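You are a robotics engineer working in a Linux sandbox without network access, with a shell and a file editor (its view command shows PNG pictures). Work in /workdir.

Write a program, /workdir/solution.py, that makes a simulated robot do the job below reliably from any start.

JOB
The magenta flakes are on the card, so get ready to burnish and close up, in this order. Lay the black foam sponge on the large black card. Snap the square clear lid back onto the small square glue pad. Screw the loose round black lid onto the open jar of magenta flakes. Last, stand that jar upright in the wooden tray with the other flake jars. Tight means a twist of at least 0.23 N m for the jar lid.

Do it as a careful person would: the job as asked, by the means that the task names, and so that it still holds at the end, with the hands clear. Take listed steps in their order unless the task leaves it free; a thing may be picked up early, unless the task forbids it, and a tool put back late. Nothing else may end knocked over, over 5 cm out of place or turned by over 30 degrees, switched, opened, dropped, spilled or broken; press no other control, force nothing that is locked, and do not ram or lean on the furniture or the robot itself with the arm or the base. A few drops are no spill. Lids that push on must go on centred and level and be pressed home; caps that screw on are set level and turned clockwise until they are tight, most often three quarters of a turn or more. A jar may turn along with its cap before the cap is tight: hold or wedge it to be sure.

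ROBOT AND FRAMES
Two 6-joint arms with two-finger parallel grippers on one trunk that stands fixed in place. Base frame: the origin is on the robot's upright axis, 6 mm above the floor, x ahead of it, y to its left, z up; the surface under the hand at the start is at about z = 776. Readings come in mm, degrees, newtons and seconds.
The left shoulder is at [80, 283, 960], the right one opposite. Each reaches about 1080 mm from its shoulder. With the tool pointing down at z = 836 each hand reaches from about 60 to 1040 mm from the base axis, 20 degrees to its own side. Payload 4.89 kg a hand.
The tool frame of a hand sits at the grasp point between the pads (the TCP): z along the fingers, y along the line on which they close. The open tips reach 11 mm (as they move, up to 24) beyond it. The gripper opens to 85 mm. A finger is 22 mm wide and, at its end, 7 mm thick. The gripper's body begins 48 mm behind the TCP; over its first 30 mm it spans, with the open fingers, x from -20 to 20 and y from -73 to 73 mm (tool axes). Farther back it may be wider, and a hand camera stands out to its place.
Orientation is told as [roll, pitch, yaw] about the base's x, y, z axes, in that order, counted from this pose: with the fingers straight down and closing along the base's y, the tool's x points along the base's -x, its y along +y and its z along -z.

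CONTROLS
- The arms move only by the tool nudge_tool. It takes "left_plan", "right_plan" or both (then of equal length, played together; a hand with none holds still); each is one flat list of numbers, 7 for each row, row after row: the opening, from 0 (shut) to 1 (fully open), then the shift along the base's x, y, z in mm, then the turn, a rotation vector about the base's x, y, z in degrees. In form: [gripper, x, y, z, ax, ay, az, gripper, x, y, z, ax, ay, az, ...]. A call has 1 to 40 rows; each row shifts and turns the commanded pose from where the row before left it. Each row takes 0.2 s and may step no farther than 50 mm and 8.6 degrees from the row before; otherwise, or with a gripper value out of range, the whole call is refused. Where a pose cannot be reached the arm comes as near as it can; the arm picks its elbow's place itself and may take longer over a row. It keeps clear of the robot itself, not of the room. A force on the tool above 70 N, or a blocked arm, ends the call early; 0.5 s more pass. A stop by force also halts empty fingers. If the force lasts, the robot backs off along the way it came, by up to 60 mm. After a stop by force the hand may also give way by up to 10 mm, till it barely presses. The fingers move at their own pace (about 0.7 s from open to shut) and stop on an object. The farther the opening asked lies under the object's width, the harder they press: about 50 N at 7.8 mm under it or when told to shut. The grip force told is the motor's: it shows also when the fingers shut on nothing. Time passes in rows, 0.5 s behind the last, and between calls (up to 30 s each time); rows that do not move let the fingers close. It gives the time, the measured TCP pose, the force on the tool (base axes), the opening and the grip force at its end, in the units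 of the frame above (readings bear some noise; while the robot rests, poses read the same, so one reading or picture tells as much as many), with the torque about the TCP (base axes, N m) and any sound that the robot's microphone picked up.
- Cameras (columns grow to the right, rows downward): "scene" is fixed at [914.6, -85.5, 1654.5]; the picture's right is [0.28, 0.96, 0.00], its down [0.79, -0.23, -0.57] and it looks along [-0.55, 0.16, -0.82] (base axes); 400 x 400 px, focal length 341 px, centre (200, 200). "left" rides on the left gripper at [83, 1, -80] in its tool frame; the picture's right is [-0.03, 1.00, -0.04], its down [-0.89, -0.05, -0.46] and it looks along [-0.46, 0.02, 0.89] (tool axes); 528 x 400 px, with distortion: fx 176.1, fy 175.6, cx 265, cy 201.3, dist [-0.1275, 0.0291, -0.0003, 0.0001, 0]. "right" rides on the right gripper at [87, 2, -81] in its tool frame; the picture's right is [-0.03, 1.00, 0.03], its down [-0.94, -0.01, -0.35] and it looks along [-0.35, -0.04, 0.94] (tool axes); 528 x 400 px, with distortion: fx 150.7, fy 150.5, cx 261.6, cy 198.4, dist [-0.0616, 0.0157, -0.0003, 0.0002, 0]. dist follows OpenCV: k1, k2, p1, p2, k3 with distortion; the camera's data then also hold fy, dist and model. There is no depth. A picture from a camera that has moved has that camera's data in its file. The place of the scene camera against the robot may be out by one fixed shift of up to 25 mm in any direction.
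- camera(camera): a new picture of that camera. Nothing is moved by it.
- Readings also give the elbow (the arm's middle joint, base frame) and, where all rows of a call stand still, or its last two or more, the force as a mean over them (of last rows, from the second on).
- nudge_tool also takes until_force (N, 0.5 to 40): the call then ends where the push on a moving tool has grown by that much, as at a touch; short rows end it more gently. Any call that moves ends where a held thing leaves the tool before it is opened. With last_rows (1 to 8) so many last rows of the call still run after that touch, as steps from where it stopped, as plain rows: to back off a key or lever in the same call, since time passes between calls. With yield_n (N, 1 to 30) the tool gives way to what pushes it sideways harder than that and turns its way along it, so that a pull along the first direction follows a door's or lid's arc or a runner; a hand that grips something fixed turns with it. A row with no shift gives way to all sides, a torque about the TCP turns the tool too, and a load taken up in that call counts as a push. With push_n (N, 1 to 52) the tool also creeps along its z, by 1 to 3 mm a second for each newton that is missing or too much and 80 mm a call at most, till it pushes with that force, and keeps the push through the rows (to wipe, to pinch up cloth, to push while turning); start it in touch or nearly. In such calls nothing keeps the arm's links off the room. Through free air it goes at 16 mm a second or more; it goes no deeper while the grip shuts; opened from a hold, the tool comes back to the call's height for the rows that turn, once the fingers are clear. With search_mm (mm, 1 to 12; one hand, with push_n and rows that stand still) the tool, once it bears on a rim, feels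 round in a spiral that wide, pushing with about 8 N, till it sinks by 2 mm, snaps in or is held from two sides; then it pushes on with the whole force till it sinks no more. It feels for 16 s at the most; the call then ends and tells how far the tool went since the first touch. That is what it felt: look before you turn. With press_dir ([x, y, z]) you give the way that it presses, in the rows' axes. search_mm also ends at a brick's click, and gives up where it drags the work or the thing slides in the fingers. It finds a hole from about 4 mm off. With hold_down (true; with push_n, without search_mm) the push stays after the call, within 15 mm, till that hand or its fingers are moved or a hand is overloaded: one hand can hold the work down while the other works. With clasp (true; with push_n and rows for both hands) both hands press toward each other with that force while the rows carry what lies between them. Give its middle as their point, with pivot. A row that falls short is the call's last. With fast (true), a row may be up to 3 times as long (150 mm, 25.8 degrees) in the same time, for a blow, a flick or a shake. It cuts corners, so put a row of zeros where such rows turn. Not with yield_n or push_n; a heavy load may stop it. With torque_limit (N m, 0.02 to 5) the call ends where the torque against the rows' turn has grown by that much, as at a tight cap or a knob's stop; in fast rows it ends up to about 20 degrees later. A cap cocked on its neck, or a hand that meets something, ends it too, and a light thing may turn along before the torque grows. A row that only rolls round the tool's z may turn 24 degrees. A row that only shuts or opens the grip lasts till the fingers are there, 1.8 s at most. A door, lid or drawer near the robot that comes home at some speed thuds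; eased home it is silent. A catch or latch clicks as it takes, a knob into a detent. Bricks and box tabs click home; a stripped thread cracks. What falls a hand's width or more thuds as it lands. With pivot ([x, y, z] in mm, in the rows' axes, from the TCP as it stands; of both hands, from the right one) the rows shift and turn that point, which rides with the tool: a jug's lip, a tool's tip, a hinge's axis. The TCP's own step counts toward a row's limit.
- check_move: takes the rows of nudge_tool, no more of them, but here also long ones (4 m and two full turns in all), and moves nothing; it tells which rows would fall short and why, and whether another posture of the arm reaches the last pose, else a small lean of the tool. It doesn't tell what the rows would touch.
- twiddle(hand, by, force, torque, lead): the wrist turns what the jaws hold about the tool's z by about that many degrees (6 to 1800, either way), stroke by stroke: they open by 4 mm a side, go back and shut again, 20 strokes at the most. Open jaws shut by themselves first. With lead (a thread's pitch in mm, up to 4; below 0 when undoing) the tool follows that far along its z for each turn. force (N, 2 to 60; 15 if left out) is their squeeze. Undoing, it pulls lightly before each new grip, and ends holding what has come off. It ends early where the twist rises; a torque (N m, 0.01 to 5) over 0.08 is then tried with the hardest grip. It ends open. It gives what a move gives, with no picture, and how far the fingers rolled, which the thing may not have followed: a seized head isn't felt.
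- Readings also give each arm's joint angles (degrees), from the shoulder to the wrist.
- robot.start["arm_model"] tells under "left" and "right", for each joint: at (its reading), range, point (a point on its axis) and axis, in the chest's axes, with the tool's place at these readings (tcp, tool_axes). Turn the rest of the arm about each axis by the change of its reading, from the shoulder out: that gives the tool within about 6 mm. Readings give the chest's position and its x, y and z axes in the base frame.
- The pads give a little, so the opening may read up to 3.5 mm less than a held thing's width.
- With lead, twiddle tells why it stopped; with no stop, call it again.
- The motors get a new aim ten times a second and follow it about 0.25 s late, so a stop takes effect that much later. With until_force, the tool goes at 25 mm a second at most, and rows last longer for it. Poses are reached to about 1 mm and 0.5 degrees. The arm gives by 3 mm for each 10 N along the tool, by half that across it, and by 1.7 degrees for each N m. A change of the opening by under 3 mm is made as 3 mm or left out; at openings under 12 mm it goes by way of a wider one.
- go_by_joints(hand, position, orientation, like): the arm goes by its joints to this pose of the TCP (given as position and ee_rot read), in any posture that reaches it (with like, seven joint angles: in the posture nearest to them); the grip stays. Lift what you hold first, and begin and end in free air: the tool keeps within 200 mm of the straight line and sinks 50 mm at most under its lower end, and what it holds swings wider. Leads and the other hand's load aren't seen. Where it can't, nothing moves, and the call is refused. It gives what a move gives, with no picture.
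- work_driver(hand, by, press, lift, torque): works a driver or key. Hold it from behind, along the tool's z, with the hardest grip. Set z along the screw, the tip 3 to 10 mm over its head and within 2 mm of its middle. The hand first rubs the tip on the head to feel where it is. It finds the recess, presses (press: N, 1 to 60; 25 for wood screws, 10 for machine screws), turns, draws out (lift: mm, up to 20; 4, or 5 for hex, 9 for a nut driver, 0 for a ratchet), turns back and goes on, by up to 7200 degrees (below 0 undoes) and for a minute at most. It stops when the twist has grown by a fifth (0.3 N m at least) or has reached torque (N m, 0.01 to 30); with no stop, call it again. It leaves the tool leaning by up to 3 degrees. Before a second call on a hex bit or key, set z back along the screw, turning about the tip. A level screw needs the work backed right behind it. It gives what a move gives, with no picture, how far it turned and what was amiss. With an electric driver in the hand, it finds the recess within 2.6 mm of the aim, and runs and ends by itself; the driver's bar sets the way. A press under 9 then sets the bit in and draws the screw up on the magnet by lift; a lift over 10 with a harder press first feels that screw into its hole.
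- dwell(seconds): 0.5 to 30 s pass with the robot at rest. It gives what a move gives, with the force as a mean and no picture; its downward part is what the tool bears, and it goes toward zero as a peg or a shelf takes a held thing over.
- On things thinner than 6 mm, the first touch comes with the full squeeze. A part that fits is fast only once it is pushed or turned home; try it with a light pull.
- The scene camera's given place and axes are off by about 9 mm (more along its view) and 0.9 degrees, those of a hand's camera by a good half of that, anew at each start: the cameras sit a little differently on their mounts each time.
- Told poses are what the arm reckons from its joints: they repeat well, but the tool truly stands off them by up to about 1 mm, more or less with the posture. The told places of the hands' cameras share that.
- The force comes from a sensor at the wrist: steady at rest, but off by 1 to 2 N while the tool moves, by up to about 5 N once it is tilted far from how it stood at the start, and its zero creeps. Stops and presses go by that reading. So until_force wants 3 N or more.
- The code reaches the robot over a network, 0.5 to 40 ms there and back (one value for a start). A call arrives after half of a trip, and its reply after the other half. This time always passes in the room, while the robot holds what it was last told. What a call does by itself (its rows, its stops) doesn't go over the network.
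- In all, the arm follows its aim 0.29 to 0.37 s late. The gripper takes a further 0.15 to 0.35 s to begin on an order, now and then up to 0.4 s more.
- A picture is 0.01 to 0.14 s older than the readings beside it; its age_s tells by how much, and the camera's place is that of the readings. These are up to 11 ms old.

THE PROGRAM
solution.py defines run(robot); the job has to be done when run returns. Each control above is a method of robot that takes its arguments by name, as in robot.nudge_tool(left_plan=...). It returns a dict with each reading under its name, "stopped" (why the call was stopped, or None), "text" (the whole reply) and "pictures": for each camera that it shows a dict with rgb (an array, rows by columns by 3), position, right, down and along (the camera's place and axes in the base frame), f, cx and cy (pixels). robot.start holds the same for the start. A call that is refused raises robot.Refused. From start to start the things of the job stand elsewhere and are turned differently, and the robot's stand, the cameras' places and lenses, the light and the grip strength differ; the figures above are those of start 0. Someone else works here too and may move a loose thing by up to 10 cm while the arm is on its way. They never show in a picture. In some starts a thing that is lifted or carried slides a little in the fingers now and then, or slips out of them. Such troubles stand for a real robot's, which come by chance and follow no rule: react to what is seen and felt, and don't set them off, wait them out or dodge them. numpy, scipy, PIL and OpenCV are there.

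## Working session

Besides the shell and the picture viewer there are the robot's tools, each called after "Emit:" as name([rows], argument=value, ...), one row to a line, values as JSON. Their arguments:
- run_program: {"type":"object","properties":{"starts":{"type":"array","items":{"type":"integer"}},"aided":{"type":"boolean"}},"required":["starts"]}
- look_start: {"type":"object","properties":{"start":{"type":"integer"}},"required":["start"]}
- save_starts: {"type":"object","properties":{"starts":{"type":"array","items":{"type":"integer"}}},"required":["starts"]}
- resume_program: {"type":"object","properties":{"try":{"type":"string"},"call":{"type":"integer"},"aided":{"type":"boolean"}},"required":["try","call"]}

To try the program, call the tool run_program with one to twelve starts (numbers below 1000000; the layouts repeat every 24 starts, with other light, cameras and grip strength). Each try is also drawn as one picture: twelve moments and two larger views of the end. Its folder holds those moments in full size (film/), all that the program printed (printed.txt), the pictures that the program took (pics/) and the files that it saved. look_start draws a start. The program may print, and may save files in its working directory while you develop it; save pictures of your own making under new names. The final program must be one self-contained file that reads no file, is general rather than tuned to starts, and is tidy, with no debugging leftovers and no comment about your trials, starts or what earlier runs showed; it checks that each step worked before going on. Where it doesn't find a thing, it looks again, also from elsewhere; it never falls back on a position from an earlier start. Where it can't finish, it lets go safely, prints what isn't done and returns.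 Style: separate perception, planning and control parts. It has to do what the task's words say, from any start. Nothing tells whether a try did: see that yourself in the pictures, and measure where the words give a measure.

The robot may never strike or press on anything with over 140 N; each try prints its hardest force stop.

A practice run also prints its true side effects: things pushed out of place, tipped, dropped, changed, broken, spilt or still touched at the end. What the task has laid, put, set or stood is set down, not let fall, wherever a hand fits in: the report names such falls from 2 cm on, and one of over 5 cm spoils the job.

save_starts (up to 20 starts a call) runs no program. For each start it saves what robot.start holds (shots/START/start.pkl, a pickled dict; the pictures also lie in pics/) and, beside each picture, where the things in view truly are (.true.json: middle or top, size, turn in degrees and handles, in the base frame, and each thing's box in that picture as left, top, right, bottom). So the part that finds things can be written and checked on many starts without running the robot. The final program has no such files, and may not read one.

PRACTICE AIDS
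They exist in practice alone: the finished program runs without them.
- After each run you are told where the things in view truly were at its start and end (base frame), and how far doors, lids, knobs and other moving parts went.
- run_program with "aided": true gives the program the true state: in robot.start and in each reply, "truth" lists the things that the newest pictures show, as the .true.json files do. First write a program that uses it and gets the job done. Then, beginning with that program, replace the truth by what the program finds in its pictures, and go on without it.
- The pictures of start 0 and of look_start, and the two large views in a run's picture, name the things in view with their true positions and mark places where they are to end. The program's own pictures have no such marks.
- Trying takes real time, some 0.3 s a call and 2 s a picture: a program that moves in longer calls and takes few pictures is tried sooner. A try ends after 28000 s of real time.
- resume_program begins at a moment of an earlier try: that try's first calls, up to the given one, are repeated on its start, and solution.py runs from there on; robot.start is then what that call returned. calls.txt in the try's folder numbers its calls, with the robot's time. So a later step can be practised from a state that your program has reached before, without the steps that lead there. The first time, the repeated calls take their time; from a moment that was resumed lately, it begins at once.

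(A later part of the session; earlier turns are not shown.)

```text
truly, at the start (base frame, mm): burnishing sponge middle [733.0, 256.0, 797.0]; large black card middle [591.0, -34.0, 784.0], its own corners [[473.0, 101.0, 784.0], [493.0, -184.0, 784.0], [708.0, -170.0, 785.0], [689.0, 116.0, 784.0]], 100% lying open; mini stamp pad middle [434.0, -92.0, 789.0], turned 32.0 degrees; magenta flake jar middle [263.0, -8.0, 795.0], turned -142.0 degrees; wooden jar tray top [281.0, 134.0, 785.0], turned 11.0 degrees; glue pen middle [551.0, -287.0, 790.0], turned -95.0 degrees; pen cap middle [599.0, -293.0, 790.0], turned -95.0 degrees; ring stamp middle [573.0, 307.0, 806.0], turned -33.0 degrees; soft mop brush middle [493.0, 385.0, 790.0], turned -8.0 degrees; pad lid middle [336.0, -294.0, 788.0], turned -31.0 degrees; heart stamp middle [568.0, 416.0, 806.0], turned -127.0 degrees; blister tray middle [726.0, 253.0, 792.0], turned -79.0 degrees; small non-stick sheet middle [760.0, -317.0, 784.0], its own corners [[799.0, -229.0, 784.0], [666.0, -298.0, 784.0], [721.0, -404.0, 784.0], [854.0, -336.0, 784.0]], 100% lying open; jar lid middle [276.0, 160.0, 809.0], turned -6.0 degrees; paper sheet middle [611.0, -4.0, 784.0], its own corners [[492.0, 126.0, 784.0], [516.0, -153.0, 784.0], [731.0, -134.0, 784.0], [707.0, 144.0, 784.0]], 100% lying open; paper sheet middle [620.0, -5.0, 784.0], its own corners [[501.0, 125.0, 784.0], [525.0, -153.0, 784.0], [740.0, -135.0, 787.0], [716.0, 143.0, 784.0]], 100% lying open
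truly, at the end (base frame, mm): burnishing sponge middle [594.0, -34.0, 797.0]; large black card middle [591.0, -34.0, 784.0], its own corners [[473.0, 101.0, 784.0], [493.0, -184.0, 784.0], [708.0, -170.0, 785.0], [689.0, 116.0, 784.0]], 100% lying open; mini stamp pad middle [435.0, -92.0, 789.0], turned 31.0 degrees; magenta flake jar middle [323.0, 129.0, 799.0], turned -157.0 degrees; wooden jar tray top [281.0, 134.0, 785.0], turned 11.0 degrees; heart stamp middle [568.0, 416.0, 806.0], turned -127.0 degrees; soft mop brush middle [493.0, 385.0, 790.0], turned -8.0 degrees; card blank middle [553.0, -591.0, 782.0], its own corners [[477.0, -541.0, 782.0], [481.0, -646.0, 782.0], [629.0, -640.0, 782.0], [625.0, -536.0, 782.0]], 100% lying open; jar lid middle [623.0, 526.0, 805.0], turned -87.0 degrees; empty jar middle [623.0, 526.0, 795.0], turned -87.0 degrees; ring stamp middle [573.0, 307.0, 806.0], turned -33.0 degrees; glue pen middle [551.0, -287.0, 790.0], turned -95.0 degrees; pen cap middle [599.0, -293.0, 790.0], turned -95.0 degrees; star stamp middle [702.0, 456.0, 806.0], turned -101.0 degrees; card blank middle [556.0, -721.0, 782.0], its own corners [[487.0, -662.0, 782.0], [478.0, -767.0, 782.0], [625.0, -779.0, 782.0], [634.0, -675.0, 782.0]], 100% lying open; jar lid middle [276.0, 160.0, 809.0], turned -6.0 degrees
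truly, parts that move: window box lid turns from 0 (shut) to 170 (open) degrees: -0 at the start, -0 to -0 on the way, -0 at the end; box dust tab turns from 95 (shut) to 0 (open) degrees: 0 at the start, 0 to 0 on the way, 0 at the end; box flap turns from 0 (shut) to 150 (open) degrees: 88 at the start, 88 to 88 on the way, 88 at the end; heat tool switch slides from 0 (shut) to 14 (open) mm: 0 at the start, 0 to 0 on the way, 0 at the end; dial turns from 0 (shut) to 355 (open) degrees: 0 at the start, 0 to 0 on the way, 0 at the end; kitchen scale tare button slides from 0 (shut) to 2 (open) mm: -0 at the start, -0 to -0 on the way, -0 at the end
435 The jar's lid is turned to 0.42 N m.
534 The job is done.

start 10: the program ran to its end; ended at 538 s after 313 calls; force stops 0; side effects: none; picture: runs/021_start10/film.png
truly, at the start (base frame, mm): burnishing sponge middle [789.0, 223.0, 791.0]; large black card middle [644.0, -66.0, 779.0], its own corners [[528.0, 71.0, 778.0], [544.0, -215.0, 778.0], [760.0, -202.0, 779.0], [743.0, 83.0, 779.0]], 100% lying open; mini stamp pad middle [401.0, -366.0, 783.0], turned 54.0 degrees; magenta flake jar middle [481.0, -122.0, 789.0], turned 103.0 degrees; wooden jar tray top [436.0, 270.0, 780.0], turned 68.0 degrees; glue pen middle [601.0, -318.0, 784.0], turned -96.0 degrees; pen cap middle [649.0, -325.0, 784.0], turned -96.0 degrees; jar lid middle [442.0, 211.0, 803.0], turned 101.0 degrees; pad lid middle [400.0, -306.0, 782.0], turned -118.0 degrees; jar lid middle [411.0, 280.0, 803.0], turned 51.0 degrees; jar lid middle [392.0, 231.0, 803.0], turned 26.0 degrees; ring stamp middle [640.0, 292.0, 800.0], turned -74.0 degrees; wooden jar tray middle [436.0, 270.0, 785.0], turned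 68.0 degrees; gold flake jar middle [392.0, 231.0, 793.0], turned 26.0 degrees; soft mop brush middle [551.0, 354.0, 784.0], turned -8.0 degrees; jar lid middle [398.0, -72.0, 781.0], turned -91.0 degrees
truly, at the end (base frame, mm): burnishing sponge middle [642.0, -65.0, 791.0]; large black card middle [644.0, -66.0, 779.0], its own corners [[528.0, 71.0, 778.0], [544.0, -215.0, 778.0], [760.0, -202.0, 779.0], [743.0, 83.0, 779.0]], 100% lying open; mini stamp pad middle [401.0, -366.0, 783.0], turned 54.0 degrees; wooden jar tray top [437.0, 270.0, 780.0], turned 68.0 degrees; pad lid middle [401.0, -366.0, 788.0], turned -126.0 degrees; jar lid middle [461.0, 301.0, 803.0], turned -98.0 degrees; jar lid middle [411.0, 280.0, 803.0], turned 51.0 degrees; soft mop brush middle [551.0, 354.0, 784.0], turned -8.0 degrees; wooden jar tray middle [437.0, 270.0, 785.0], turned 68.0 degrees; jar lid middle [666.0, 475.0, 799.0], turned -104.0 degrees; card blank middle [600.0, -622.0, 776.0], its own corners [[524.0, -571.0, 776.0], [527.0, -676.0, 776.0], [675.0, -672.0, 776.0], [672.0, -567.0, 776.0]], 100% lying open; glue pen middle [601.0, -318.0, 784.0], turned -96.0 degrees; jar lid middle [392.0, 231.0, 803.0], turned 26.0 degrees; jar lid middle [442.0, 211.0, 803.0], turned 101.0 degrees; pen cap middle [649.0, -325.0, 784.0], turned -96.0 degrees; ring stamp middle [640.0, 292.0, 800.0], turned -74.0 degrees
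truly, parts that move: box dust tab turns from 95 (shut) to 0 (open) degrees: 0 at the start, 0 to 0 on the way, 0 at the end; window box lid turns from 0 (shut) to 170 (open) degrees: -0 at the start, -0 to -0 on the way, -0 at the end; box flap turns from 0 (shut) to 150 (open) degrees: 88 at the start, 88 to 88 on the way, 88 at the end; heat tool switch slides from 0 (shut) to 14 (open) mm: 0 at the start, 0 to 0 on the way, 0 at the end
435 The jar's lid is turned to 0.42 N m.
538 The job is done.

start 11: the program ran to its end; ended at 521 s after 300 calls; force stops 0; side effects: none; picture: runs/021_start11/film.png
truly, at the start (base frame, mm): burnishing sponge middle [815.0, 260.0, 791.0]; large black card middle [658.0, -22.0, 778.0], its own corners [[548.0, 119.0, 778.0], [552.0, -167.0, 777.0], [768.0, -164.0, 778.0], [764.0, 122.0, 778.0]], 100% lying open; mini stamp pad middle [323.0, -222.0, 782.0], turned 6.0 degrees; magenta flake jar middle [478.0, 273.0, 788.0], turned 30.0 degrees; wooden jar tray top [334.0, 126.0, 779.0], turned -96.0 degrees; ring stamp middle [682.0, 335.0, 799.0], turned -114.0 degrees; heart stamp middle [680.0, 439.0, 799.0], turned -116.0 degrees; paper sheet middle [689.0, 6.0, 777.0], its own corners [[577.0, 142.0, 777.0], [585.0, -137.0, 777.0], [801.0, -130.0, 780.0], [793.0, 148.0, 777.0]], 100% lying open; paper sheet middle [680.0, 7.0, 777.0], its own corners [[568.0, 143.0, 777.0], [576.0, -136.0, 777.0], [792.0, -130.0, 777.0], [784.0, 150.0, 777.0]], 100% lying open; star stamp middle [817.0, 420.0, 799.0], turned -81.0 degrees; pen cap middle [652.0, -281.0, 783.0], turned -99.0 degrees; glue pen middle [604.0, -273.0, 783.0], turned -99.0 degrees; jar lid middle [697.0, 528.0, 798.0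], turned -120.0 degrees; soft mop brush middle [585.0, 402.0, 783.0], turned -174.0 degrees; blister tray middle [808.0, 257.0, 786.0], turned -82.0 degrees; small non-stick sheet middle [812.0, -313.0, 777.0], its own corners [[856.0, -228.0, 777.0], [719.0, -289.0, 777.0], [768.0, -399.0, 777.0], [905.0, -337.0, 777.0]], 100% lying open
truly, at the end (base frame, mm): burnishing sponge middle [660.0, -23.0, 791.0]; large black card middle [658.0, -22.0, 778.0], its own corners [[548.0, 119.0, 778.0], [552.0, -167.0, 777.0], [768.0, -164.0, 778.0], [764.0, 122.0, 778.0]], 100% lying open; mini stamp pad middle [323.0, -222.0, 782.0], turned 7.0 degrees; wooden jar tray top [334.0, 126.0, 779.0], turned -96.0 degrees; soft mop brush middle [585.0, 402.0, 783.0], turned -174.0 degrees; card blank middle [590.0, -576.0, 775.0], its own corners [[517.0, -522.0, 775.0], [515.0, -627.0, 775.0], [663.0, -629.0, 775.0], [665.0, -524.0, 775.0]], 100% lying open; heart stamp middle [680.0, 439.0, 799.0], turned -116.0 degrees; jar lid middle [697.0, 528.0, 798.0], turned -120.0 degrees; glue pen middle [604.0, -273.0, 783.0], turned -99.0 degrees; small dish middle [668.0, 614.0, 789.0], turned -143.0 degrees; pad lid middle [323.0, -222.0, 787.0], turned -84.0 degrees; card blank middle [586.0, -706.0, 775.0], its own corners [[520.0, -644.0, 775.0], [506.0, -748.0, 775.0], [652.0, -768.0, 775.0], [667.0, -664.0, 775.0]], 100% lying open; ring stamp middle [682.0, 335.0, 799.0], turned -114.0 degrees; pen cap middle [652.0, -281.0, 783.0], turned -99.0 degrees; jar lid middle [366.0, 175.0, 802.0], turned -138.0 degrees; jar lid middle [312.0, 181.0, 802.0], turned -63.0 degrees
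truly, parts that move: box dust tab turns from 95 (shut) to 0 (open) degrees: 0 at the start, 0 to 0 on the way, 0 at the end; window box lid turns from 0 (shut) to 170 (open) degrees: -0 at the start, -0 to -0 on the way, -0 at the end; box flap turns from 0 (shut) to 150 (open) degrees: 88 at the start, 88 to 88 on the way, 88 at the end; heat tool switch slides from 0 (shut) to 14 (open) mm: 0 at the start, 0 to 0 on the way, 0 at the end
428 The jar's lid is turned to 0.42 N m.
521 The job is done.

start 12: the program ran to its end; ended at 593 s after 324 calls; force stops 0; side effects: none; picture: runs/021_start12/film.png
truly, at the start (base frame, mm): burnishing sponge middle [817.0, 241.0, 789.0]; large black card middle [648.0, -34.0, 776.0], its own corners [[544.0, 112.0, 776.0], [536.0, -174.0, 776.0], [752.0, -180.0, 776.0], [760.0, 106.0, 776.0]], 100% lying open; mini stamp pad middle [339.0, 58.0, 781.0], turned 62.0 degrees; magenta flake jar middle [374.0, -83.0, 787.0], turned -39.0 degrees; wooden jar tray top [434.0, 344.0, 777.0], turned -172.0 degrees; heart stamp middle [670.0, 422.0, 798.0], turned -79.0 degrees; soft mop brush middle [593.0, 392.0, 782.0], turned -175.0 degrees; ring stamp middle [677.0, 311.0, 798.0], turned -91.0 degrees; jar lid middle [482.0, 378.0, 800.0], turned -139.0 degrees; glue pen middle [584.0, -282.0, 781.0], turned -101.0 degrees; jar lid middle [490.0, 325.0, 800.0], turned 146.0 degrees; gold flake jar middle [490.0, 325.0, 791.0], turned 146.0 degrees; jar lid middle [403.0, -19.0, 779.0], turned -96.0 degrees; paper sheet middle [672.0, -6.0, 775.0], its own corners [[565.0, 135.0, 775.0], [562.0, -145.0, 775.0], [778.0, -147.0, 775.0], [781.0, 132.0, 775.0]], 100% lying open; paper sheet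 middle [680.0, -8.0, 776.0], its own corners [[574.0, 133.0, 776.0], [571.0, -146.0, 776.0], [787.0, -148.0, 779.0], [790.0, 131.0, 776.0]], 100% lying open; pen cap middle [632.0, -292.0, 782.0], turned -101.0 degrees
truly, at the end (base frame, mm): burnishing sponge middle [648.0, -33.0, 789.0]; large black card middle [648.0, -34.0, 776.0], its own corners [[544.0, 112.0, 776.0], [536.0, -174.0, 776.0], [752.0, -180.0, 776.0], [760.0, 106.0, 776.0]], 100% lying open; mini stamp pad middle [301.0, 95.0, 781.0], turned 61.0 degrees; wooden jar tray top [434.0, 344.0, 777.0], turned -172.0 degrees; jar lid middle [482.0, 378.0, 800.0], turned -139.0 degrees; jar lid middle [395.0, 352.0, 801.0], turned -110.0 degrees; jar lid middle [438.0, 317.0, 800.0], turned 171.0 degrees; jar lid middle [490.0, 325.0, 800.0], turned 146.0 degrees; wooden jar tray middle [434.0, 344.0, 782.0], turned -172.0 degrees; card blank middle [557.0, -585.0, 773.0], its own corners [[486.0, -528.0, 773.0], [480.0, -633.0, 773.0], [628.0, -641.0, 773.0], [634.0, -536.0, 773.0]], 100% lying open; soft mop brush middle [593.0, 392.0, 782.0], turned -175.0 degrees; heart stamp middle [670.0, 422.0, 798.0], turned -79.0 degrees; glue pen middle [584.0, -282.0, 781.0], turned -101.0 degrees; card blank middle [548.0, -714.0, 773.0], its own corners [[484.0, -649.0, 773.0], [466.0, -753.0, 773.0], [611.0, -779.0, 773.0], [630.0, -676.0, 773.0]], 100% lying open; pen cap middle [632.0, -292.0, 782.0], turned -101.0 degrees; ring stamp middle [677.0, 311.0, 798.0], turned -91.0 degrees
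truly, parts that move: window box lid turns from 0 (shut) to 170 (open) degrees: -0 at the start, -0 to -0 on the way, -0 at the end; box flap turns from 0 (shut) to 150 (open) degrees: 88 at the start, 88 to 88 on the way, 88 at the end; box dust tab turns from 95 (shut) to 0 (open) degrees: -0 at the start, -0 to -0 on the way, -0 at the end; heat tool switch slides from 0 (shut) to 14 (open) mm: 0 at the start, 0 to 0 on the way, 0 at the end
490 The jar's lid is turned to 0.44 N m.
593 The job is done.

start 13: the program ran to its end; ended at 514 s after 331 calls; force stops 0; side effects: none; picture: runs/021_start13/film.png
truly, at the start (base frame, mm): burnishing sponge middle [880.0, 251.0, 806.0]; large black card middle [755.0, -47.0, 793.0], its own corners [[630.0, 81.0, 793.0], [666.0, -203.0, 792.0], [880.0, -175.0, 793.0], [844.0, 108.0, 793.0]], 100% lying open; mini stamp pad middle [393.0, -131.0, 797.0], turned -17.0 degrees; magenta flake jar middle [572.0, -86.0, 803.0], turned 16.0 degrees; wooden jar tray top [476.0, 310.0, 794.0], turned -12.0 degrees; glue pen middle [730.0, -302.0, 798.0], turned -92.0 degrees; pen cap middle [779.0, -305.0, 799.0], turned -92.0 degrees; jar lid middle [481.0, 336.0, 817.0], turned -29.0 degrees; pad lid middle [514.0, -301.0, 796.0], turned -113.0 degrees; jar lid middle [420.0, 294.0, 817.0], turned 21.0 degrees; wooden jar tray middle [476.0, 310.0, 799.0], turned -12.0 degrees; soft mop brush middle [633.0, 366.0, 798.0], turned -4.0 degrees; jar lid middle [511.0, -70.0, 795.0], turned -87.0 degrees; jar lid middle [430.0, 346.0, 817.0], turned -54.0 degrees; paper sheet middle [774.0, -16.0, 792.0], its own corners [[647.0, 107.0, 792.0], [687.0, -170.0, 792.0], [901.0, -139.0, 792.0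], [861.0, 138.0, 792.0]], 100% lying open; paper sheet middle [783.0, -16.0, 792.0], its own corners [[656.0, 107.0, 792.0], [696.0, -170.0, 792.0], [910.0, -139.0, 795.0], [870.0, 137.0, 793.0]], 100% lying open
truly, at the end (base frame, mm): burnishing sponge middle [755.0, -47.0, 806.0]; large black card middle [755.0, -47.0, 793.0], its own corners [[630.0, 81.0, 793.0], [666.0, -203.0, 792.0], [880.0, -175.0, 793.0], [844.0, 108.0, 793.0]], 100% lying open; mini stamp pad middle [400.0, -128.0, 797.0], turned -23.0 degrees; magenta flake jar middle [572.0, -86.0, 803.0], turned 16.0 degrees; wooden jar tray top [476.0, 310.0, 794.0], turned -12.0 degrees; jar lid middle [430.0, 346.0, 817.0], turned -54.0 degrees; jar lid middle [481.0, 336.0, 817.0], turned -29.0 degrees; jar lid middle [420.0, 294.0, 817.0], turned 21.0 degrees; wooden jar tray middle [476.0, 310.0, 799.0], turned -12.0 degrees; green flake jar middle [420.0, 294.0, 807.0], turned 21.0 degrees; soft mop brush middle [633.0, 366.0, 798.0], turned -4.0 degrees; heart stamp middle [706.0, 443.0, 814.0], turned -78.0 degrees; small dish middle [690.0, 592.0, 805.0], turned -129.0 degrees; jar lid middle [754.0, 496.0, 813.0], turned -41.0 degrees; pad lid middle [416.0, -135.0, 803.0], turned -111.0 degrees; glue pen middle [730.0, -302.0, 798.0], turned -92.0 degrees
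truly, parts that move: window box lid turns from 0 (shut) to 170 (open) degrees: -0 at the start, -0 to -0 on the way, -0 at the end; box dust tab turns from 95 (shut) to 0 (open) degrees: 0 at the start, 0 to 0 on the way, 0 at the end; box flap turns from 0 (shut) to 150 (open) degrees: 88 at the start, 88 to 88 on the way, 88 at the end; kitchen scale tare button slides from 0 (shut) to 2 (open) mm: -0 at the start, -0 to -0 on the way, -0 at the end
248 Trouble while trying to snap the clear lid onto the glue pad: the clear lid is not on the glue pad.
354 Trouble while trying to snap the clear lid onto the glue pad: the fingers do not lie flat on the clear lid.
392 Trouble while trying to snap the clear lid onto the glue pad: the fingers do not lie flat on the clear lid.
426 Trouble while trying to snap the clear lid onto the glue pad: the fingers did not come down beside the clear lid.
468 Trouble while trying to snap the clear lid onto the glue pad: the fingers do not lie flat on the clear lid.
506 Trouble while trying to snap the clear lid onto the glue pad: the fingers do not lie flat on the clear lid.
514 Not done: snap the clear lid onto the glue pad; screw the black lid onto the jar; stand the jar in the tray

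start 14: the program ran to its end; ended at 548 s after 302 calls; force stops 0; side effects: none; picture: runs/021_start14/film.png
truly, at the start (base frame, mm): burnishing sponge middle [802.0, 286.0, 793.0]; large black card middle [673.0, -10.0, 780.0], its own corners [[549.0, 120.0, 780.0], [582.0, -164.0, 780.0], [796.0, -140.0, 781.0], [764.0, 144.0, 780.0]], 100% lying open; mini stamp pad middle [336.0, -330.0, 785.0], turned -130.0 degrees; magenta flake jar middle [461.0, 225.0, 791.0], turned 98.0 degrees; wooden jar tray top [423.0, 447.0, 781.0], turned -1.0 degrees; ring stamp middle [636.0, 357.0, 802.0], turned -48.0 degrees; soft mop brush middle [558.0, 405.0, 786.0], turned -168.0 degrees; heart stamp middle [709.0, 435.0, 802.0], turned -54.0 degrees; blister tray middle [795.0, 283.0, 788.0], turned -76.0 degrees; jar lid middle [668.0, 530.0, 801.0], turned -38.0 degrees; pad lid middle [440.0, -265.0, 784.0], turned -104.0 degrees; empty jar middle [668.0, 530.0, 791.0], turned -38.0 degrees; star stamp middle [767.0, 491.0, 802.0], turned -81.0 degrees; jar lid middle [423.0, 474.0, 805.0], turned -18.0 degrees; glue pen middle [645.0, -264.0, 786.0], turned -93.0 degrees; wooden jar tray middle [423.0, 447.0, 786.0], turned -1.0 degrees
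truly, at the end (base frame, mm): burnishing sponge middle [672.0, -10.0, 793.0]; large black card middle [673.0, -10.0, 780.0], its own corners [[549.0, 120.0, 780.0], [582.0, -164.0, 780.0], [796.0, -140.0, 781.0], [764.0, 144.0, 780.0]], 100% lying open; mini stamp pad middle [335.0, -330.0, 785.0], turned -130.0 degrees; wooden jar tray top [423.0, 447.0, 781.0], turned -1.0 degrees; jar lid middle [423.0, 474.0, 805.0], turned -18.0 degrees; jar lid middle [461.0, 435.0, 805.0], turned -67.0 degrees; jar lid middle [371.0, 475.0, 805.0], turned -43.0 degrees; jar lid middle [370.0, 421.0, 805.0], turned 32.0 degrees; wooden jar tray middle [423.0, 447.0, 786.0], turned -1.0 degrees; soft mop brush middle [558.0, 405.0, 786.0], turned -168.0 degrees; pad lid middle [335.0, -330.0, 789.0], turned -130.0 degrees; ring stamp middle [636.0, 357.0, 802.0], turned -48.0 degrees; jar lid middle [668.0, 530.0, 801.0], turned -38.0 degrees; empty jar middle [668.0, 530.0, 791.0], turned -38.0 degrees; card blank middle [660.0, -567.0, 778.0], its own corners [[582.0, -521.0, 778.0], [591.0, -626.0, 778.0], [738.0, -614.0, 778.0], [730.0, -509.0, 778.0]], 100% lying open; small dish middle [636.0, 636.0, 792.0], turned -65.0 degrees
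truly, parts that move: window box lid turns from 0 (shut) to 170 (open) degrees: -0 at the start, -0 to -0 on the way, -0 at the end; box dust tab turns from 95 (shut) to 0 (open) degrees: 0 at the start, 0 to 0 on the way, 0 at the end; box flap turns from 0 (shut) to 150 (open) degrees: 88 at the start, 88 to 88 on the way, 88 at the end; heat tool switch slides from 0 (shut) to 14 (open) mm: 0 at the start, 0 to 0 on the way, 0 at the end
438 The jar's lid is turned to 0.42 N m.
548 The job is done.

start 17: the program ran to its end; ended at 602 s after 338 calls; force stops 0; side effects: none; picture: runs/021_start17/film.png
truly, at the start (base frame, mm): burnishing sponge middle [825.0, 190.0, 789.0]; large black card middle [658.0, -86.0, 776.0], its own corners [[553.0, 59.0, 776.0], [547.0, -227.0, 775.0], [763.0, -231.0, 776.0], [769.0, 55.0, 776.0]], 100% lying open; mini stamp pad middle [318.0, -196.0, 780.0], turned -173.0 degrees; magenta flake jar middle [359.0, 171.0, 786.0], turned -60.0 degrees; wooden jar tray top [473.0, 371.0, 777.0], turned 36.0 degrees; jar lid middle [447.0, 319.0, 800.0], turned 69.0 degrees; soft mop brush middle [599.0, 340.0, 781.0], turned -175.0 degrees; green flake jar middle [447.0, 319.0, 790.0], turned 69.0 degrees; ring stamp middle [666.0, 344.0, 797.0], turned -35.0 degrees; jar lid middle [457.0, 393.0, 800.0], turned 19.0 degrees; wooden jar tray middle [473.0, 371.0, 782.0], turned 36.0 degrees; jar lid middle [415.0, 363.0, 800.0], turned -6.0 degrees; glue pen middle [596.0, -335.0, 781.0], turned -101.0 degrees; heart stamp middle [716.0, 380.0, 797.0], turned -139.0 degrees; pen cap middle [643.0, -345.0, 781.0], turned -101.0 degrees; jar lid middle [744.0, 462.0, 796.0], turned -67.0 degrees
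truly, at the end (base frame, mm): burnishing sponge middle [660.0, -88.0, 789.0]; large black card middle [658.0, -86.0, 776.0], its own corners [[553.0, 59.0, 776.0], [547.0, -227.0, 775.0], [763.0, -231.0, 776.0], [769.0, 55.0, 776.0]], 100% lying open; mini stamp pad middle [318.0, -195.0, 780.0], turned -173.0 degrees; wooden jar tray top [473.0, 371.0, 777.0], turned 36.0 degrees; jar lid middle [458.0, 393.0, 800.0], turned 19.0 degrees; jar lid middle [415.0, 363.0, 800.0], turned -6.0 degrees; jar lid middle [513.0, 385.0, 800.0], turned -77.0 degrees; wooden jar tray middle [473.0, 371.0, 782.0], turned 36.0 degrees; jar lid middle [447.0, 319.0, 800.0], turned 69.0 degrees; glue pen middle [596.0, -335.0, 781.0], turned -101.0 degrees; card blank middle [571.0, -637.0, 773.0], its own corners [[499.0, -581.0, 773.0], [494.0, -686.0, 773.0], [642.0, -693.0, 773.0], [647.0, -588.0, 773.0]], 100% lying open; soft mop brush middle [599.0, 340.0, 781.0], turned -175.0 degrees; pen cap middle [643.0, -345.0, 781.0], turned -101.0 degrees; ring stamp middle [666.0, 344.0, 797.0], turned -35.0 degrees; heart stamp middle [716.0, 380.0, 797.0], turned -139.0 degrees; pad lid middle [318.0, -195.0, 785.0], turned -172.0 degrees
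truly, parts that move: box dust tab turns from 95 (shut) to 0 (open) degrees: 0 at the start, 0 to 0 on the way, 0 at the end; window box lid turns from 0 (shut) to 170 (open) degrees: -0 at the start, -0 to -0 on the way, -0 at the end; box flap turns from 0 (shut) to 150 (open) degrees: 88 at the start, 88 to 88 on the way, 88 at the end
226 Trouble while trying to snap the clear lid onto the glue pad: the clear lid has slipped out of the fingers.
498 The jar's lid is turned to 0.43 N m.
602 The job is done.

start 18: the program ran to its end; ended at 523 s after 296 calls; force stops 0; side effects: none; picture: runs/021_start18/film.png
truly, at the start (base frame, mm): burnishing sponge middle [772.0, 398.0, 791.0]; large black card middle [665.0, 93.0, 778.0], its own corners [[532.0, 214.0, 778.0], [585.0, -67.0, 778.0], [797.0, -27.0, 778.0], [744.0, 254.0, 778.0]], 100% lying open; mini stamp pad middle [358.0, -213.0, 783.0], turned 129.0 degrees; magenta flake jar middle [439.0, 154.0, 789.0], turned -144.0 degrees; wooden jar tray top [387.0, 379.0, 779.0], turned 162.0 degrees; ring stamp middle [607.0, 422.0, 799.0], turned -39.0 degrees; blister tray middle [765.0, 395.0, 786.0], turned -72.0 degrees; glue pen middle [655.0, -162.0, 783.0], turned -89.0 degrees; pad lid middle [449.0, -175.0, 781.0], turned -118.0 degrees; star stamp middle [737.0, 566.0, 799.0], turned -94.0 degrees; pen cap middle [704.0, -162.0, 784.0], turned -89.0 degrees; heart stamp middle [609.0, 583.0, 799.0], turned -74.0 degrees; jar lid middle [422.0, 56.0, 781.0], turned -84.0 degrees; soft mop brush middle [520.0, 498.0, 783.0], turned -164.0 degrees; box dust tab middle [880.0, 443.0, 792.0], turned to 0.0 degrees (shut 95.0, open 0.0); jar lid middle [445.0, 388.0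, 802.0], turned -165.0 degrees
truly, at the end (base frame, mm): burnishing sponge middle [667.0, 90.0, 791.0]; large black card middle [665.0, 93.0, 778.0], its own corners [[532.0, 214.0, 778.0], [585.0, -67.0, 778.0], [797.0, -27.0, 778.0], [744.0, 254.0, 778.0]], 100% lying open; mini stamp pad middle [358.0, -213.0, 783.0], turned 129.0 degrees; wooden jar tray top [387.0, 379.0, 779.0], turned 162.0 degrees; jar lid middle [445.0, 388.0, 802.0], turned -165.0 degrees; jar lid middle [355.0, 403.0, 802.0], turned -83.0 degrees; soft mop brush middle [520.0, 498.0, 783.0], turned -164.0 degrees; jar lid middle [379.0, 353.0, 802.0], turned 145.0 degrees; jar lid middle [428.0, 337.0, 802.0], turned 120.0 degrees; wooden jar tray middle [387.0, 379.0, 784.0], turned 162.0 degrees; ring stamp middle [607.0, 422.0, 799.0], turned -39.0 degrees; heart stamp middle [609.0, 583.0, 799.0], turned -74.0 degrees; jar lid middle [619.0, 649.0, 798.0], turned -120.0 degrees; card blank middle [693.0, -464.0, 775.0], its own corners [[611.0, -423.0, 775.0], [628.0, -527.0, 775.0], [774.0, -504.0, 775.0], [758.0, -400.0, 775.0]], 100% lying open; pad lid middle [358.0, -213.0, 787.0], turned -50.0 degrees; small dish middle [565.0, 736.0, 790.0], turned -129.0 degrees
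truly, parts that move: box dust tab turns from 95 (shut) to 0 (open) degrees: 0 at the start, 0 to 0 on the way, 0 at the end; window box lid turns from 0 (shut) to 170 (open) degrees: -0 at the start, -0 to -0 on the way, -0 at the end; box flap turns from 0 (shut) to 150 (open) degrees: 88 at the start, 88 to 88 on the way, 88 at the end; heat tool switch slides from 0 (shut) to 14 (open) mm: 0 at the start, 0 to 0 on the way, 0 at the end; embosser lever turns from -14 (shut) to 1 (open) degrees: -14 at the start, -14 to -14 on the way, -14 at the end
421 The jar's lid is turned to 0.43 N m.
523 The job is done.

start 19: the program ran to its end; ended at 532 s after 308 calls; force stops 0; side effects: none; picture: runs/021_start19/film.png
truly, at the start (base frame, mm): burnishing sponge middle [841.0, 282.0, 805.0]; large black card middle [731.0, -22.0, 792.0], its own corners [[600.0, 99.0, 792.0], [650.0, -182.0, 792.0], [863.0, -144.0, 793.0], [812.0, 138.0, 792.0]], 100% lying open; mini stamp pad middle [416.0, -181.0, 797.0], turned 129.0 degrees; magenta flake jar middle [450.0, 50.0, 803.0], turned -107.0 degrees; wooden jar tray top [493.0, 224.0, 793.0], turned -66.0 degrees; glue pen middle [720.0, -278.0, 798.0], turned -89.0 degrees; ring stamp middle [664.0, 303.0, 814.0], turned -62.0 degrees; jar lid middle [517.0, 235.0, 817.0], turned -83.0 degrees; pad lid middle [506.0, -283.0, 796.0], turned -131.0 degrees; jar lid middle [496.0, 283.0, 817.0], turned -108.0 degrees; silver flake jar middle [517.0, 235.0, 807.0], turned -83.0 degrees; pen cap middle [768.0, -278.0, 798.0], turned -89.0 degrees; soft mop brush middle [588.0, 384.0, 798.0], turned -2.0 degrees; wooden jar tray middle [493.0, 224.0, 798.0], turned -66.0 degrees;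 jar lid middle [447.0, 261.0, 817.0], turned -33.0 degrees; jar lid middle [488.0, -58.0, 795.0], turned -84.0 degrees
truly, at the end (base frame, mm): burnishing sponge middle [731.0, -23.0, 805.0]; large black card middle [731.0, -22.0, 792.0], its own corners [[600.0, 99.0, 792.0], [650.0, -182.0, 792.0], [863.0, -144.0, 793.0], [812.0, 138.0, 792.0]], 100% lying open; mini stamp pad middle [416.0, -181.0, 797.0], turned 129.0 degrees; magenta flake jar middle [497.0, 183.0, 807.0], turned -121.0 degrees; wooden jar tray top [493.0, 224.0, 793.0], turned -66.0 degrees; jar lid middle [496.0, 283.0, 817.0], turned -108.0 degrees; soft mop brush middle [588.0, 384.0, 798.0], turned -2.0 degrees; jar lid middle [447.0, 261.0, 817.0], turned -33.0 degrees; heart stamp middle [664.0, 440.0, 814.0], turned -133.0 degrees; jar lid middle [517.0, 235.0, 817.0], turned -83.0 degrees; jar lid middle [690.0, 521.0, 813.0], turned -108.0 degrees; small dish middle [642.0, 624.0, 804.0], turned -76.0 degrees; wooden jar tray middle [493.0, 224.0, 798.0], turned -66.0 degrees; star stamp middle [713.0, 409.0, 814.0], turned -31.0 degrees; ring stamp middle [664.0, 303.0, 814.0], turned -62.0 degrees; jar lid middle [497.0, 183.0, 817.0], turned -83.0 degrees
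truly, parts that move: window box lid turns from 0 (shut) to 170 (open) degrees: -0 at the start, -0 to -0 on the way, -0 at the end; box dust tab turns from 95 (shut) to 0 (open) degrees: 0 at the start, 0 to 0 on the way, 0 at the end; box flap turns from 0 (shut) to 150 (open) degrees: 88 at the start, 88 to 88 on the way, 88 at the end; kitchen scale tare button slides from 0 (shut) to 2 (open) mm: -0 at the start, -0 to -0 on the way, -0 at the end; heat tool switch slides from 0 (shut) to 14 (open) mm: 0 at the start, 0 to 0 on the way, 0 at the end
439 The jar's lid is turned to 0.45 N m.
532 The job is done.
```

```bash
cd /workdir && sed -n '/locate  right glue pad/,$p' runs/021_start13/debug.txt | cut -c1-220 | head -42; echo; grep -B6 -A4 LOST runs/021_start17/debug.txt | cut -c1-260;  echo; grep -B4 -A14 LOST runs/021_start3/debug.txt | cut -c1-260; echo; sed -n '/locate  left sponge/,/Done: lay/p' runs/021_start8/debug.txt | cut -c1-200
```

```text
 201.5 search V2 [ 400. -306.] -> [<clear lid [ 399.7 -310.3] y37.9 s1.000 q0.71>]
 201.5 locate  clear lid -> [<clear lid [ 399.2 -310.4] y38.1 s1.000 q0.71>,V2] TRUE [399.0, -310.0, 779.0] y-142.0 t0 [773.0, 785.0]
 216.0   play right 33 {'until_force': 4.0} stopped in row 22  | P([ 400.1 -310.6  794.4] 38.0 [-0.2 -0.3]) F[ 0.5 -0.3  1.1] tw-0.00 w48.8 sq0.1  
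 216.0 touch  right P([ 399.2 -310.4  792.2] 38.1 [0. 0.]) 39.00 -> 0.40 
 221.9 take right clear lid 772.63 -> None | P([ 399.8 -310.6  798.6] 38.5 [0.  0.1]) F[ 0.2 -0.7  0.3] tw-0.01 w34.8 sq31.7  TRUE [399.0, -311.0, 779.0] y-142.0 t0 [773.0, 786.0]
 223.3   play right 2 {}  | P([ 399.6 -310.6  837.7] 38.5 [0.  0.1]) F[ 0.5 -0.5 -0.5] tw-0.02 w34.8 sq31.4  TRUE [399.0, -311.0, 818.0] y-142.0 t0 [812.0, 825.0]
 225.5 LOST stopped in row 9 (right hand): the held thing left the tool; the commanded pose is now the measured one | P([ 390.2 -172.8  836.6] 17.5 [-0.1 -0.1]) F[ 0.1 -0.7  0. ] tw-0.02 w29.2 sq0.0  TRUE [390.0, -179.0, 779.0] y-162.0 t0 [773.0, 785.0]
 225.5 MOVE FAIL right P([ 390.8 -172.7  837.2] 17.8 [0. 0.]) | P([ 390.2 -172.8  836.6] 17.5 [-0.1 -0.1]) F[ 0.1 -0.7  0. ] tw-0.02 w29.2 sq0.0  [17.9, 5.8, 0.0, 135.2, 141.1, 90.1, 0.4]
 225.5 >>> Trouble while trying to snap the clear lid onto the glue pad: the clear lid has slipped out of the fingers.
 239.5 search V2 [ 318.9 -196. ] -> [<glue pad [ 318.4 -196.4] y6.4 s1.000 q0.88>]
 239.5 locate  glue pad -> [<glue pad [ 319.  -195.9] y7.6 s0.989 q0.88>,V2] TRUE [318.0, -196.0, 780.0] y-173.0 t0 [773.0, 788.0]

 134.1 lies_on_card V2 <sponge [773.3 223.1] y-57.3 s1.032 q0.93> 782.10 -> False 
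 146.4   play left 36 {'until_force': 4.0} stopped in row 17  | P([773.7 222.7 825.2] -57.3 [-0.2 -0.2]) F[-0.3 -0.4  1.1] tw0.01 w33.6 sq0.3  
 146.4 touch  left P([773.3 223.1   0. ] -57.3 [-0. -0.]) 45 -> 19.22 
 150.1 take left sponge 786.10 -> None | P([772.7 223.  826.8] -57.3 [-0.1 -0.3]) F[-0.4  0.3  0.4] tw-0.01 w10.1 sq1.2  TRUE [773.0, 223.0, 798.0] yNone tNone 
 151.6 LOST None | P([772.8 223.1 861.2] -57.3 [-0.1 -0.3]) F[ 0.4  0.1 -0.7] tw-0.02 w5.5 sq5.5  TRUE [773.0, 223.0, 833.0] yNone tNone 
 151.6 MOVE FAIL left P([772.7 223.  861.8] -57.3 [-0.1 -0.3]) | P([772.8 223.1 861.2] -57.3 [-0.1 -0.3]) F[ 0.4  0.1 -0.7] tw-0.02 w5.5 sq5.5  [5.0, 40.7, 0.0, 76.6, 117.7, 89.9, -52.3]
 151.6 >>> Trouble while trying to lay the sponge on the card: the sponge has slipped out of the fingers.
 165.8 search V2 [772.9 223. ] -> [<sponge [773.3 223.4] y137.6 s1.000 q0.93>]
 165.8 locate  sponge -> [<sponge [773.3 224. ] y-46.8 s1.027 q0.93>,V2] TRUE [774.0, 224.0, 798.0] yNone tNone 
 165.8 lies_on_card V2 <sponge [773.3 224. ] y-46.8 s1.027 q0.93> 782.10 -> False 
 177.5   play left 36 {'until_force': 4.0} stopped in row 17  | P([773.5 223.9 825.1] -46.9 [-0.1  0. ]) F[ 0.4 -0.7  1.3] tw-0.01 w34.3 sq0.1  
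 177.5 touch  left P([773.3 224.    0. ] -46.8 [-0. -0.]) 45 -> 19.23 
 182.9 take left sponge 786.10 -> None | P([773.3 223.1 827.2] -46.4 [-0.1 -0.1]) F[ 0.4 -0.4  0.6] tw-0.01 w9.1 sq2.0  TRUE [773.0, 223.0, 798.0] yNone tNone 
 184.4   play left 2 {}  | P([772.8 223.  862.3] -46.4 [-0.1 -0.1]) F[-0.1 -0.5 -0.6] tw-0.02 w9.1 sq2.3  TRUE [773.0, 223.0, 833.0] yNone tNone 
 188.9   play left 17 {}  | P([623.7 -63.6 862.3] -46.4 [-0.1 -0.1]) F[ 0.6  0.7 -0.6] tw-0.02 w9.1 sq2.3  TRUE [623.0, -64.0, 833.0] yNone tNone 
 190.2   play left 1 {}  | P([623.4 -64.9 862.2] -46.4 [-0.1 -0.1]) F[-0.3  0.7 -1. ] tw-0.01 w9.1 sq2.3  TRUE [623.0, -65.0, 833.0] yNone tNone 
 191.5   play left 1 {}  | P([623.4 -64.9 862.2] -46.4 [-0.1 -0.1]) F[-0.5  0.8 -0.5] tw0.00 w9.1 sq2.4  TRUE [623.0, -65.0, 833.0] yNone tNone 
 194.4   play left 9 {'until_force': 3.0}  | P([623.7 -63.6 827.5] -46.4 [-0.1 -0.1]) F[0.  0.2 0.2] tw0.00 w9.1 sq2.3  TRUE [624.0, -64.0, 798.0] yNone tNone 
 209.6 lies_on_card V2 <sponge [623.7 -63.6] y-46.4 s1.000 q0.00> 782.10 -> True 
```

```bash
cd /workdir && sed -n '/locate  glue pad/,$p' runs/021_start13/debug.txt | cut -c1-220 | head -42; echo;  sed -n '/locate  sponge/,/Done: lay/p' runs/021_start8/debug.txt | cut -c1-200; grep -h -A3 "lower_load  right" runs/021_*/debug.txt | grep -v "search V\|locate" | cut -c1-200
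```

```text
 186.3 locate  glue pad -> [<glue pad [ 393.2 -130.7] y-16.3 s1.002 q0.90>,V2] TRUE [393.0, -131.0, 797.0] y-17.0 t0 [790.0, 805.0]
 195.0 search V2 [ 506. -292.] -> [<clear lid [ 514.7 -300.3] y66.3 s1.000 q0.72>]
 195.0 locate  clear lid -> [<clear lid [ 514.3 -300.3] y-23.0 s1.016 q0.72>,V2] TRUE [514.0, -301.0, 796.0] y-113.0 t0 [790.0, 802.0]
 208.1   play right 33 {'until_force': 4.0} stopped in row 23  | P([ 514.4 -300.8  811.8] -22.9 [ 0.1 -0.2]) F[0.4 0.1 1.2] tw0.01 w49.2 sq0.2  
 208.1 touch  right P([ 514.3 -300.3  810.1] -23.0 [0. 0.]) 39.00 -> 0.04 
 213.2 take right clear lid 790.15 -> None | P([ 515.  -300.   816.8] -22.9 [ 0.1 -0.2]) F[ 0.2  0.1 -0.4] tw-0.01 w35.1 sq34.2  TRUE [514.0, -300.0, 796.0] y-113.0 t0 [790.0, 802.0]
 214.6   play right 2 {}  | P([ 514.7 -300.1  855.5] -22.9 [ 0.1 -0.2]) F[ 0.6 -0.2 -0.6] tw-0.01 w34.8 sq34.1  TRUE [514.0, -300.0, 835.0] y-113.0 t0 [829.0, 841.0]
 217.8   play right 11 {}  | P([ 467.3 -104.2  855.4] 23.0 [ 0.1 -0.2]) F[0.  0.3 1.1] tw0.00 w34.8 sq34.1  TRUE [467.0, -105.0, 835.0] y-67.0 t0 [828.0, 841.0]
 219.0   play right 1 {}  | P([ 467.4 -104.2  855.3] 23.4 [-0.2  0.2]) F[ 0.8 -0.3 -0.4] tw0.00 w34.8 sq34.4  TRUE [466.0, -105.0, 835.0] y-66.0 t1 [828.0, 841.0]
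 220.2   play right 1 {}  | P([ 467.3 -104.4  856.3] 22.9 [ 0.1 -0.2]) F[ 0.4  0.1 -0.1] tw0.01 w34.8 sq34.8  TRUE [467.0, -105.0, 836.0] y-67.0 t0 [829.0, 842.0]
 220.2 search V1 [ 393.2 -130.7] -> [<glue pad [ 392.3 -131.6] y70.7 s1.000 q0.91>]
 220.2 is_in_place V1 <glue pad [ 393.2 -130.7] y-16.3 s1.002 q0.90> 790.11 -> True 
 222.1 LOST stopped in row 7 (right hand): the held thing left the tool; the commanded pose is now the measured one | P([ 393.3 -131.   855.7] -16.2 [0.  0.1]) F[ 1.3 -0.3 -0.5] tw-0.00 w30.3 sq0.0  TRUE [414.0, -136.0, 
 222.1 MOVE FAIL right P([ 393.2 -130.7  855.8] -16.3 [0. 0.]) | P([ 393.3 -131.   855.7] -16.2 [0.  0.1]) F[ 1.3 -0.3 -0.5] tw-0.00 w30.3 sq0.0  [23.2, 6.8, 0.0, 129.6, 136.4, 90.0, 39.4]
 234.0 search V2 [ 393.2 -130.7] -> [<covered glue pad [ 392.8 -131.1] y70.7 s1.000 q0.87>]
 234.0 locate  covered glue pad -> [<covered glue pad [ 392.7 -130.5] y-16.6 s1.001 q0.87>,V2] TRUE [393.0, -131.0, 797.0] y-17.0 t0 [790.0, 805.0]
 247.6   play right 32 {'until_force': 4.0} stopped in row 14  | P([ 392.5 -130.   829.3] -16.8 [-0.2  0.4]) F[ 0.6 -0.4  1.1] tw0.02 w0.0 sq65.3  
 247.6 touch  right P([ 392.7 -130.5  810.1] -16.6 [0. 0.]) 38.70 -> 14.30 
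 247.6 >>> Trouble while trying to snap the clear lid onto the glue pad: the clear lid is not on the glue pad.
 261.3 search V2 [ 392.7 -130.5] -> [<glue pad [ 401.9 -125.5] y70.7 s1.000 q0.90>]
 261.3 locate  glue pad -> [<glue pad [ 402.  -125.2] y-21.0 s1.000 q0.90>,V2] TRUE [402.0, -126.0, 797.0] y-21.0 t0 [790.0, 805.0]
 305.7 candidates  V16 black card [640.00,0.00] 530.00 -> [<black card [755.6 -46.4] y96.9 s1.000 q0.92>,<black card [ 251.6 -220.4] y90.0 s1.000 q0.39>] 
 305.7 candidates  V16 clear lid [640.00,0.00] 530.00 -> [<clear lid [ 438. -142.] y0.0 s1.000 q3.07>,<clear lid [ 890. -530.] y0.0 s1.000 q2.09>,<clear lid [ 386. -530.] y0.0 s1.000 q2.02>,<clear lid [454. 398.] y0.0 s1
 317.2 search V2 [ 438. -142.] -> [<clear lid [ 420.7 -135.3] y75.8 s1.000 q0.41>]
 325.4 search V2 [ 420.7 -135.3] -> [<clear lid [ 401.3 -124.7] y71.1 s1.000 q0.41>]
 333.5 search V2 [ 401.3 -124.7] -> [<clear lid [ 402. -125.] y71.1 s1.000 q0.40>]
 333.5 locate  clear lid -> [<clear lid [ 401.9 -125.2] y-21.0 s0.933 q0.40>,V2] TRUE [422.0, -136.0, 803.0] y-108.0 t27 [790.0, 817.0]
 348.9   play right 33 {'until_force': 4.0} stopped in row 22  | P([ 402.2 -124.4  812.2] -21.0 [-0.   0.4]) F[ 0.5 -0.4  1.9] tw0.01 w45.9 sq0.0  
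 348.9 touch  right P([ 401.9 -125.2  810.1] -21.0 [0. 0.]) 39.00 -> -0.19 
 354.1 >>> Trouble while trying to snap the clear lid onto the glue pad: the fingers do not lie flat on the clear lid.
 367.2 search V2 [ 402.  -125.2] -> [<glue pad [ 400.1 -127.1] y70.7 s1.000 q0.85>]
 367.2 locate  glue pad -> [<glue pad [ 400.6 -127.8] y-20.1 s1.001 q0.85>,V2] TRUE [401.0, -128.0, 797.0] y-20.0 t0 [790.0, 805.0]
 373.9 search V2 [ 401.9 -125.2] -> [<clear lid [ 400.5 -127.5] y71.1 s1.000 q0.39>]
 373.9 locate  clear lid -> [<clear lid [ 400.9 -128. ] y-20.6 s0.934 q0.39>,V2] TRUE [421.0, -135.0, 803.0] y-109.0 t27 [790.0, 817.0]
 386.3   play right 33 {'until_force': 4.0} stopped in row 22  | P([ 401.3 -128.1  812.1] -21.0 [0.1 0.1]) F[ 0.8 -0.1  0.9] tw0.01 w46.2 sq0.1  
 386.3 touch  right P([ 400.9 -128.   810.1] -20.6 [0. 0.]) 39.00 -> -0.14 
 391.8 >>> Trouble while trying to snap the clear lid onto the glue pad: the fingers do not lie flat on the clear lid.
 405.8 search V2 [ 400.6 -127.8] -> [<glue pad [ 400.1 -128.3] y70.7 s1.000 q0.88>]
 405.8 locate  glue pad -> [<glue pad [ 400.5 -128. ] y-20.3 s1.003 q0.88>,V2] TRUE [401.0, -129.0, 797.0] y-20.0 t0 [790.0, 805.0]
 412.5 search V2 [ 400.9 -128. ] -> [<clear lid [ 400.6 -128.3] y71.1 s1.000 q0.41>]
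 412.5 locate  clear lid -> [<clear lid [ 400.6 -128.3] y-21.0 s0.937 q0.41>,V2] TRUE [420.0, -135.0, 803.0] y-108.0 t27 [790.0, 817.0]
 425.5   play right 33 {'until_force': 4.0} stopped in row 14  | P([ 401.3 -128.6  829.7] 69.0 [-0.1  0.1]) F[ 0.5 -0.4  0.8] tw0.01 w46.2 sq0.2  

 140.1 locate  sponge -> [<sponge [968.1 104.5] y-57.9 s1.135 q0.89>,V2] TRUE [969.0, 105.0, 795.0] yNone tNone 
 140.1 lies_on_card V2 <sponge [968.1 104.5] y-57.9 s1.135 q0.89> 778.68 -> False 
 152.9   play left 36 {'until_force': 4.0} stopped in row 15  | P([963.2 112.8 823.9] -57.7 [-20.9 -13. ]) F[2.  1.7 0.8] tw0.02 w34.5 sq0.0  
 152.9 touch  left P([968.1 104.5   0. ] -57.9 [-21.2 -13.3]) 45 -> 19.03 
 155.9 take left sponge 782.68 -> None | P([963.2 112.7 825.4] -57.7 [-20.9 -13. ]) F[ 1.3  1.7 -0.1] tw0.02 w8.7 sq1.5  TRUE [968.0, 104.0, 794.0] yNone tNone 
 157.5   play left 2 {}  | P([963.1 112.7 860.5] -57.7 [-20.9 -13. ]) F[ 1.3  2.3 -0.3] tw-0.00 w8.7 sq1.2  TRUE [968.0, 104.0, 829.0] yNone tNone 
 161.8   play left 16 {}  | P([ 805.  -163.8  860.1] -57.7 [-20.9 -13. ]) F[ 1.3  2.4 -0.4] tw0.01 w8.7 sq1.3  TRUE [810.0, -173.0, 829.0] yNone tNone 
 163.1   play left 1 {}  | P([ 804.2 -163.6  860.1] -57.7 [-20.9 -13. ]) F[ 1.2  2.2 -0.8] tw0.01 w8.7 sq1.3  TRUE [809.0, -172.0, 829.0] yNone tNone 
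 166.0   play left 9 {'until_force': 3.0}  | P([ 804.1 -163.2  825.6] -57.7 [-20.9 -13. ]) F[1.4 1.4 0.1] tw0.01 w8.7 sq1.1  TRUE [809.0, -172.0, 795.0] yNone tNone 
 181.9 lies_on_card V2 <sponge [ 809.6 -172.1] y-57.7 s1.000 q0.00> 778.68 -> True 
 181.9 search V2 [ 809.6 -172.1] -> [<sponge [ 799.9 -166.7] y105.9 s1.000 q0.76>]
 181.9 is_in_place V2 <sponge [ 809.6 -172.1] y-57.7 s1.000 q0.00> 778.68 -> False 
 181.9 >>> Trouble while trying to lay the sponge on the card: the sponge is not seen where it was laid.
 191.1 search V2 [ 809.6 -172.1] -> [<sponge [ 799.9 -166.7] y105.9 s1.000 q0.77>]
 191.1 locate  sponge -> [<sponge [ 808.6 -171.4] y-56.8 s1.132 q0.77>,V2] TRUE [809.0, -172.0, 795.0] yNone tNone 
 191.1 lies_on_card V2 <sponge [ 808.6 -171.4] y-56.8 s1.132 q0.77> 778.68 -> True 
 191.1 >>> Done: lay the sponge on the card.
 234.8 lower_load  right -> 6.71 
 258.0   play right 32 {'until_force': 4.0} stopped in row 12  | P([ 401.9 -365.4  818.8] -36.2 [ 0.  -0.3]) F[-0.1  0.   1. ] tw0.01 w0.0 sq54.0  
--
 232.9 lower_load  right -> 9.23 
 235.3   play right 0 {'push_n': 10, 'search_mm': 5} stopped in row 2 ( | P([ 323.6 -222.6  807. ] 5.8 [0.1 0.1]) F[-0.1  0.1  1.2] tw0.01 w34.8 sq41.3 snap TRUE [323.0, -222.0, 787.0] y-84.0 t0 [781.
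--
 269.2 lower_load  right -> 7.17 
 295.5   play right 32 {'until_force': 4.0} stopped in row 13  | P([299.9  94.7 816.2] 61.9 [0.1 0.3]) F[ 0.1 -0.1  0.7] tw0.01 w0.0 sq79.9  
--
 236.0 lower_load  right -> 6.89 
 262.4   play right 32 {'until_force': 4.0} stopped in row 13  | P([ 336.1 -330.1  820.8] -40.4 [-0.   0.1]) F[-0.6 -0.2  1.4] tw0.01 w0.0 sq78.4  
--
 280.9 lower_load  right -> 9.16 
 282.6   play right 0 {'push_n': 10, 'search_mm': 5} stopped in row 2 ( | P([ 318.6 -195.2  805. ] 7.6 [-0.1 -0.1]) F[-0.1 -0.8  0.8] tw0.01 w34.8 sq31.8 snap TRUE [318.0, -195.0, 785.0] y-172.0 t0 [7
--
 232.8 lower_load  right -> 6.08 
 256.7   play right 32 {'until_force': 4.0} stopped in row 13  | P([ 357.8 -213.4  816.9] 39.1 [-0.1 -0.1]) F[ 0.5 -0.3  1.2] tw-0.01 w0.0 sq64.3  
--
 233.4 lower_load  right -> 6.49 
 259.0   play right 32 {'until_force': 4.0} stopped in row 12  | P([ 415.9 -181.   832.8] 38.5 [-0.2 -0. ]) F[0.  0.  1.4] tw-0.00 w0.0 sq30.3  
--
 269.5 lower_load  right -> 7.09 
 296.2   play right 32 {'until_force': 4.0} stopped in row 12  | P([ 356.1 -140.6  825.7] 28.4 [ 0.1 -0. ]) F[-0.4 -1.   1.2] tw0.00 w0.0 sq50.7  
--
 242.3 lower_load  right -> 9.06 
 246.0   play right 0 {'push_n': 10, 'search_mm': 5} stopped in row 2 ( | P([ 297.2 -154.   815.4] 7.6 [-0.3  0.2]) F[1.  0.1 0.2] tw0.02 w34.7 sq47.7 snap TRUE [298.0, -154.0, 796.0] y-83.0 t0 [790.0
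--
 250.7 lower_load  right -> 6.42 
 277.6   play right 32 {'until_force': 4.0} stopped in row 13  | P([ 500.5 -287.   822.2] 3.5 [0. 0.]) F[0.1 0.  0.9] tw0.00 w0.0 sq54.1  
--
 234.3 lower_load  right -> 6.51 
 260.8   play right 32 {'until_force': 4.0} stopped in row 13  | P([436.6 -92.3 823.8] 30.9 [-0.4 -0. ]) F[-0.2 -0.1  0.9] tw-0.00 w0.0 sq47.2  
```

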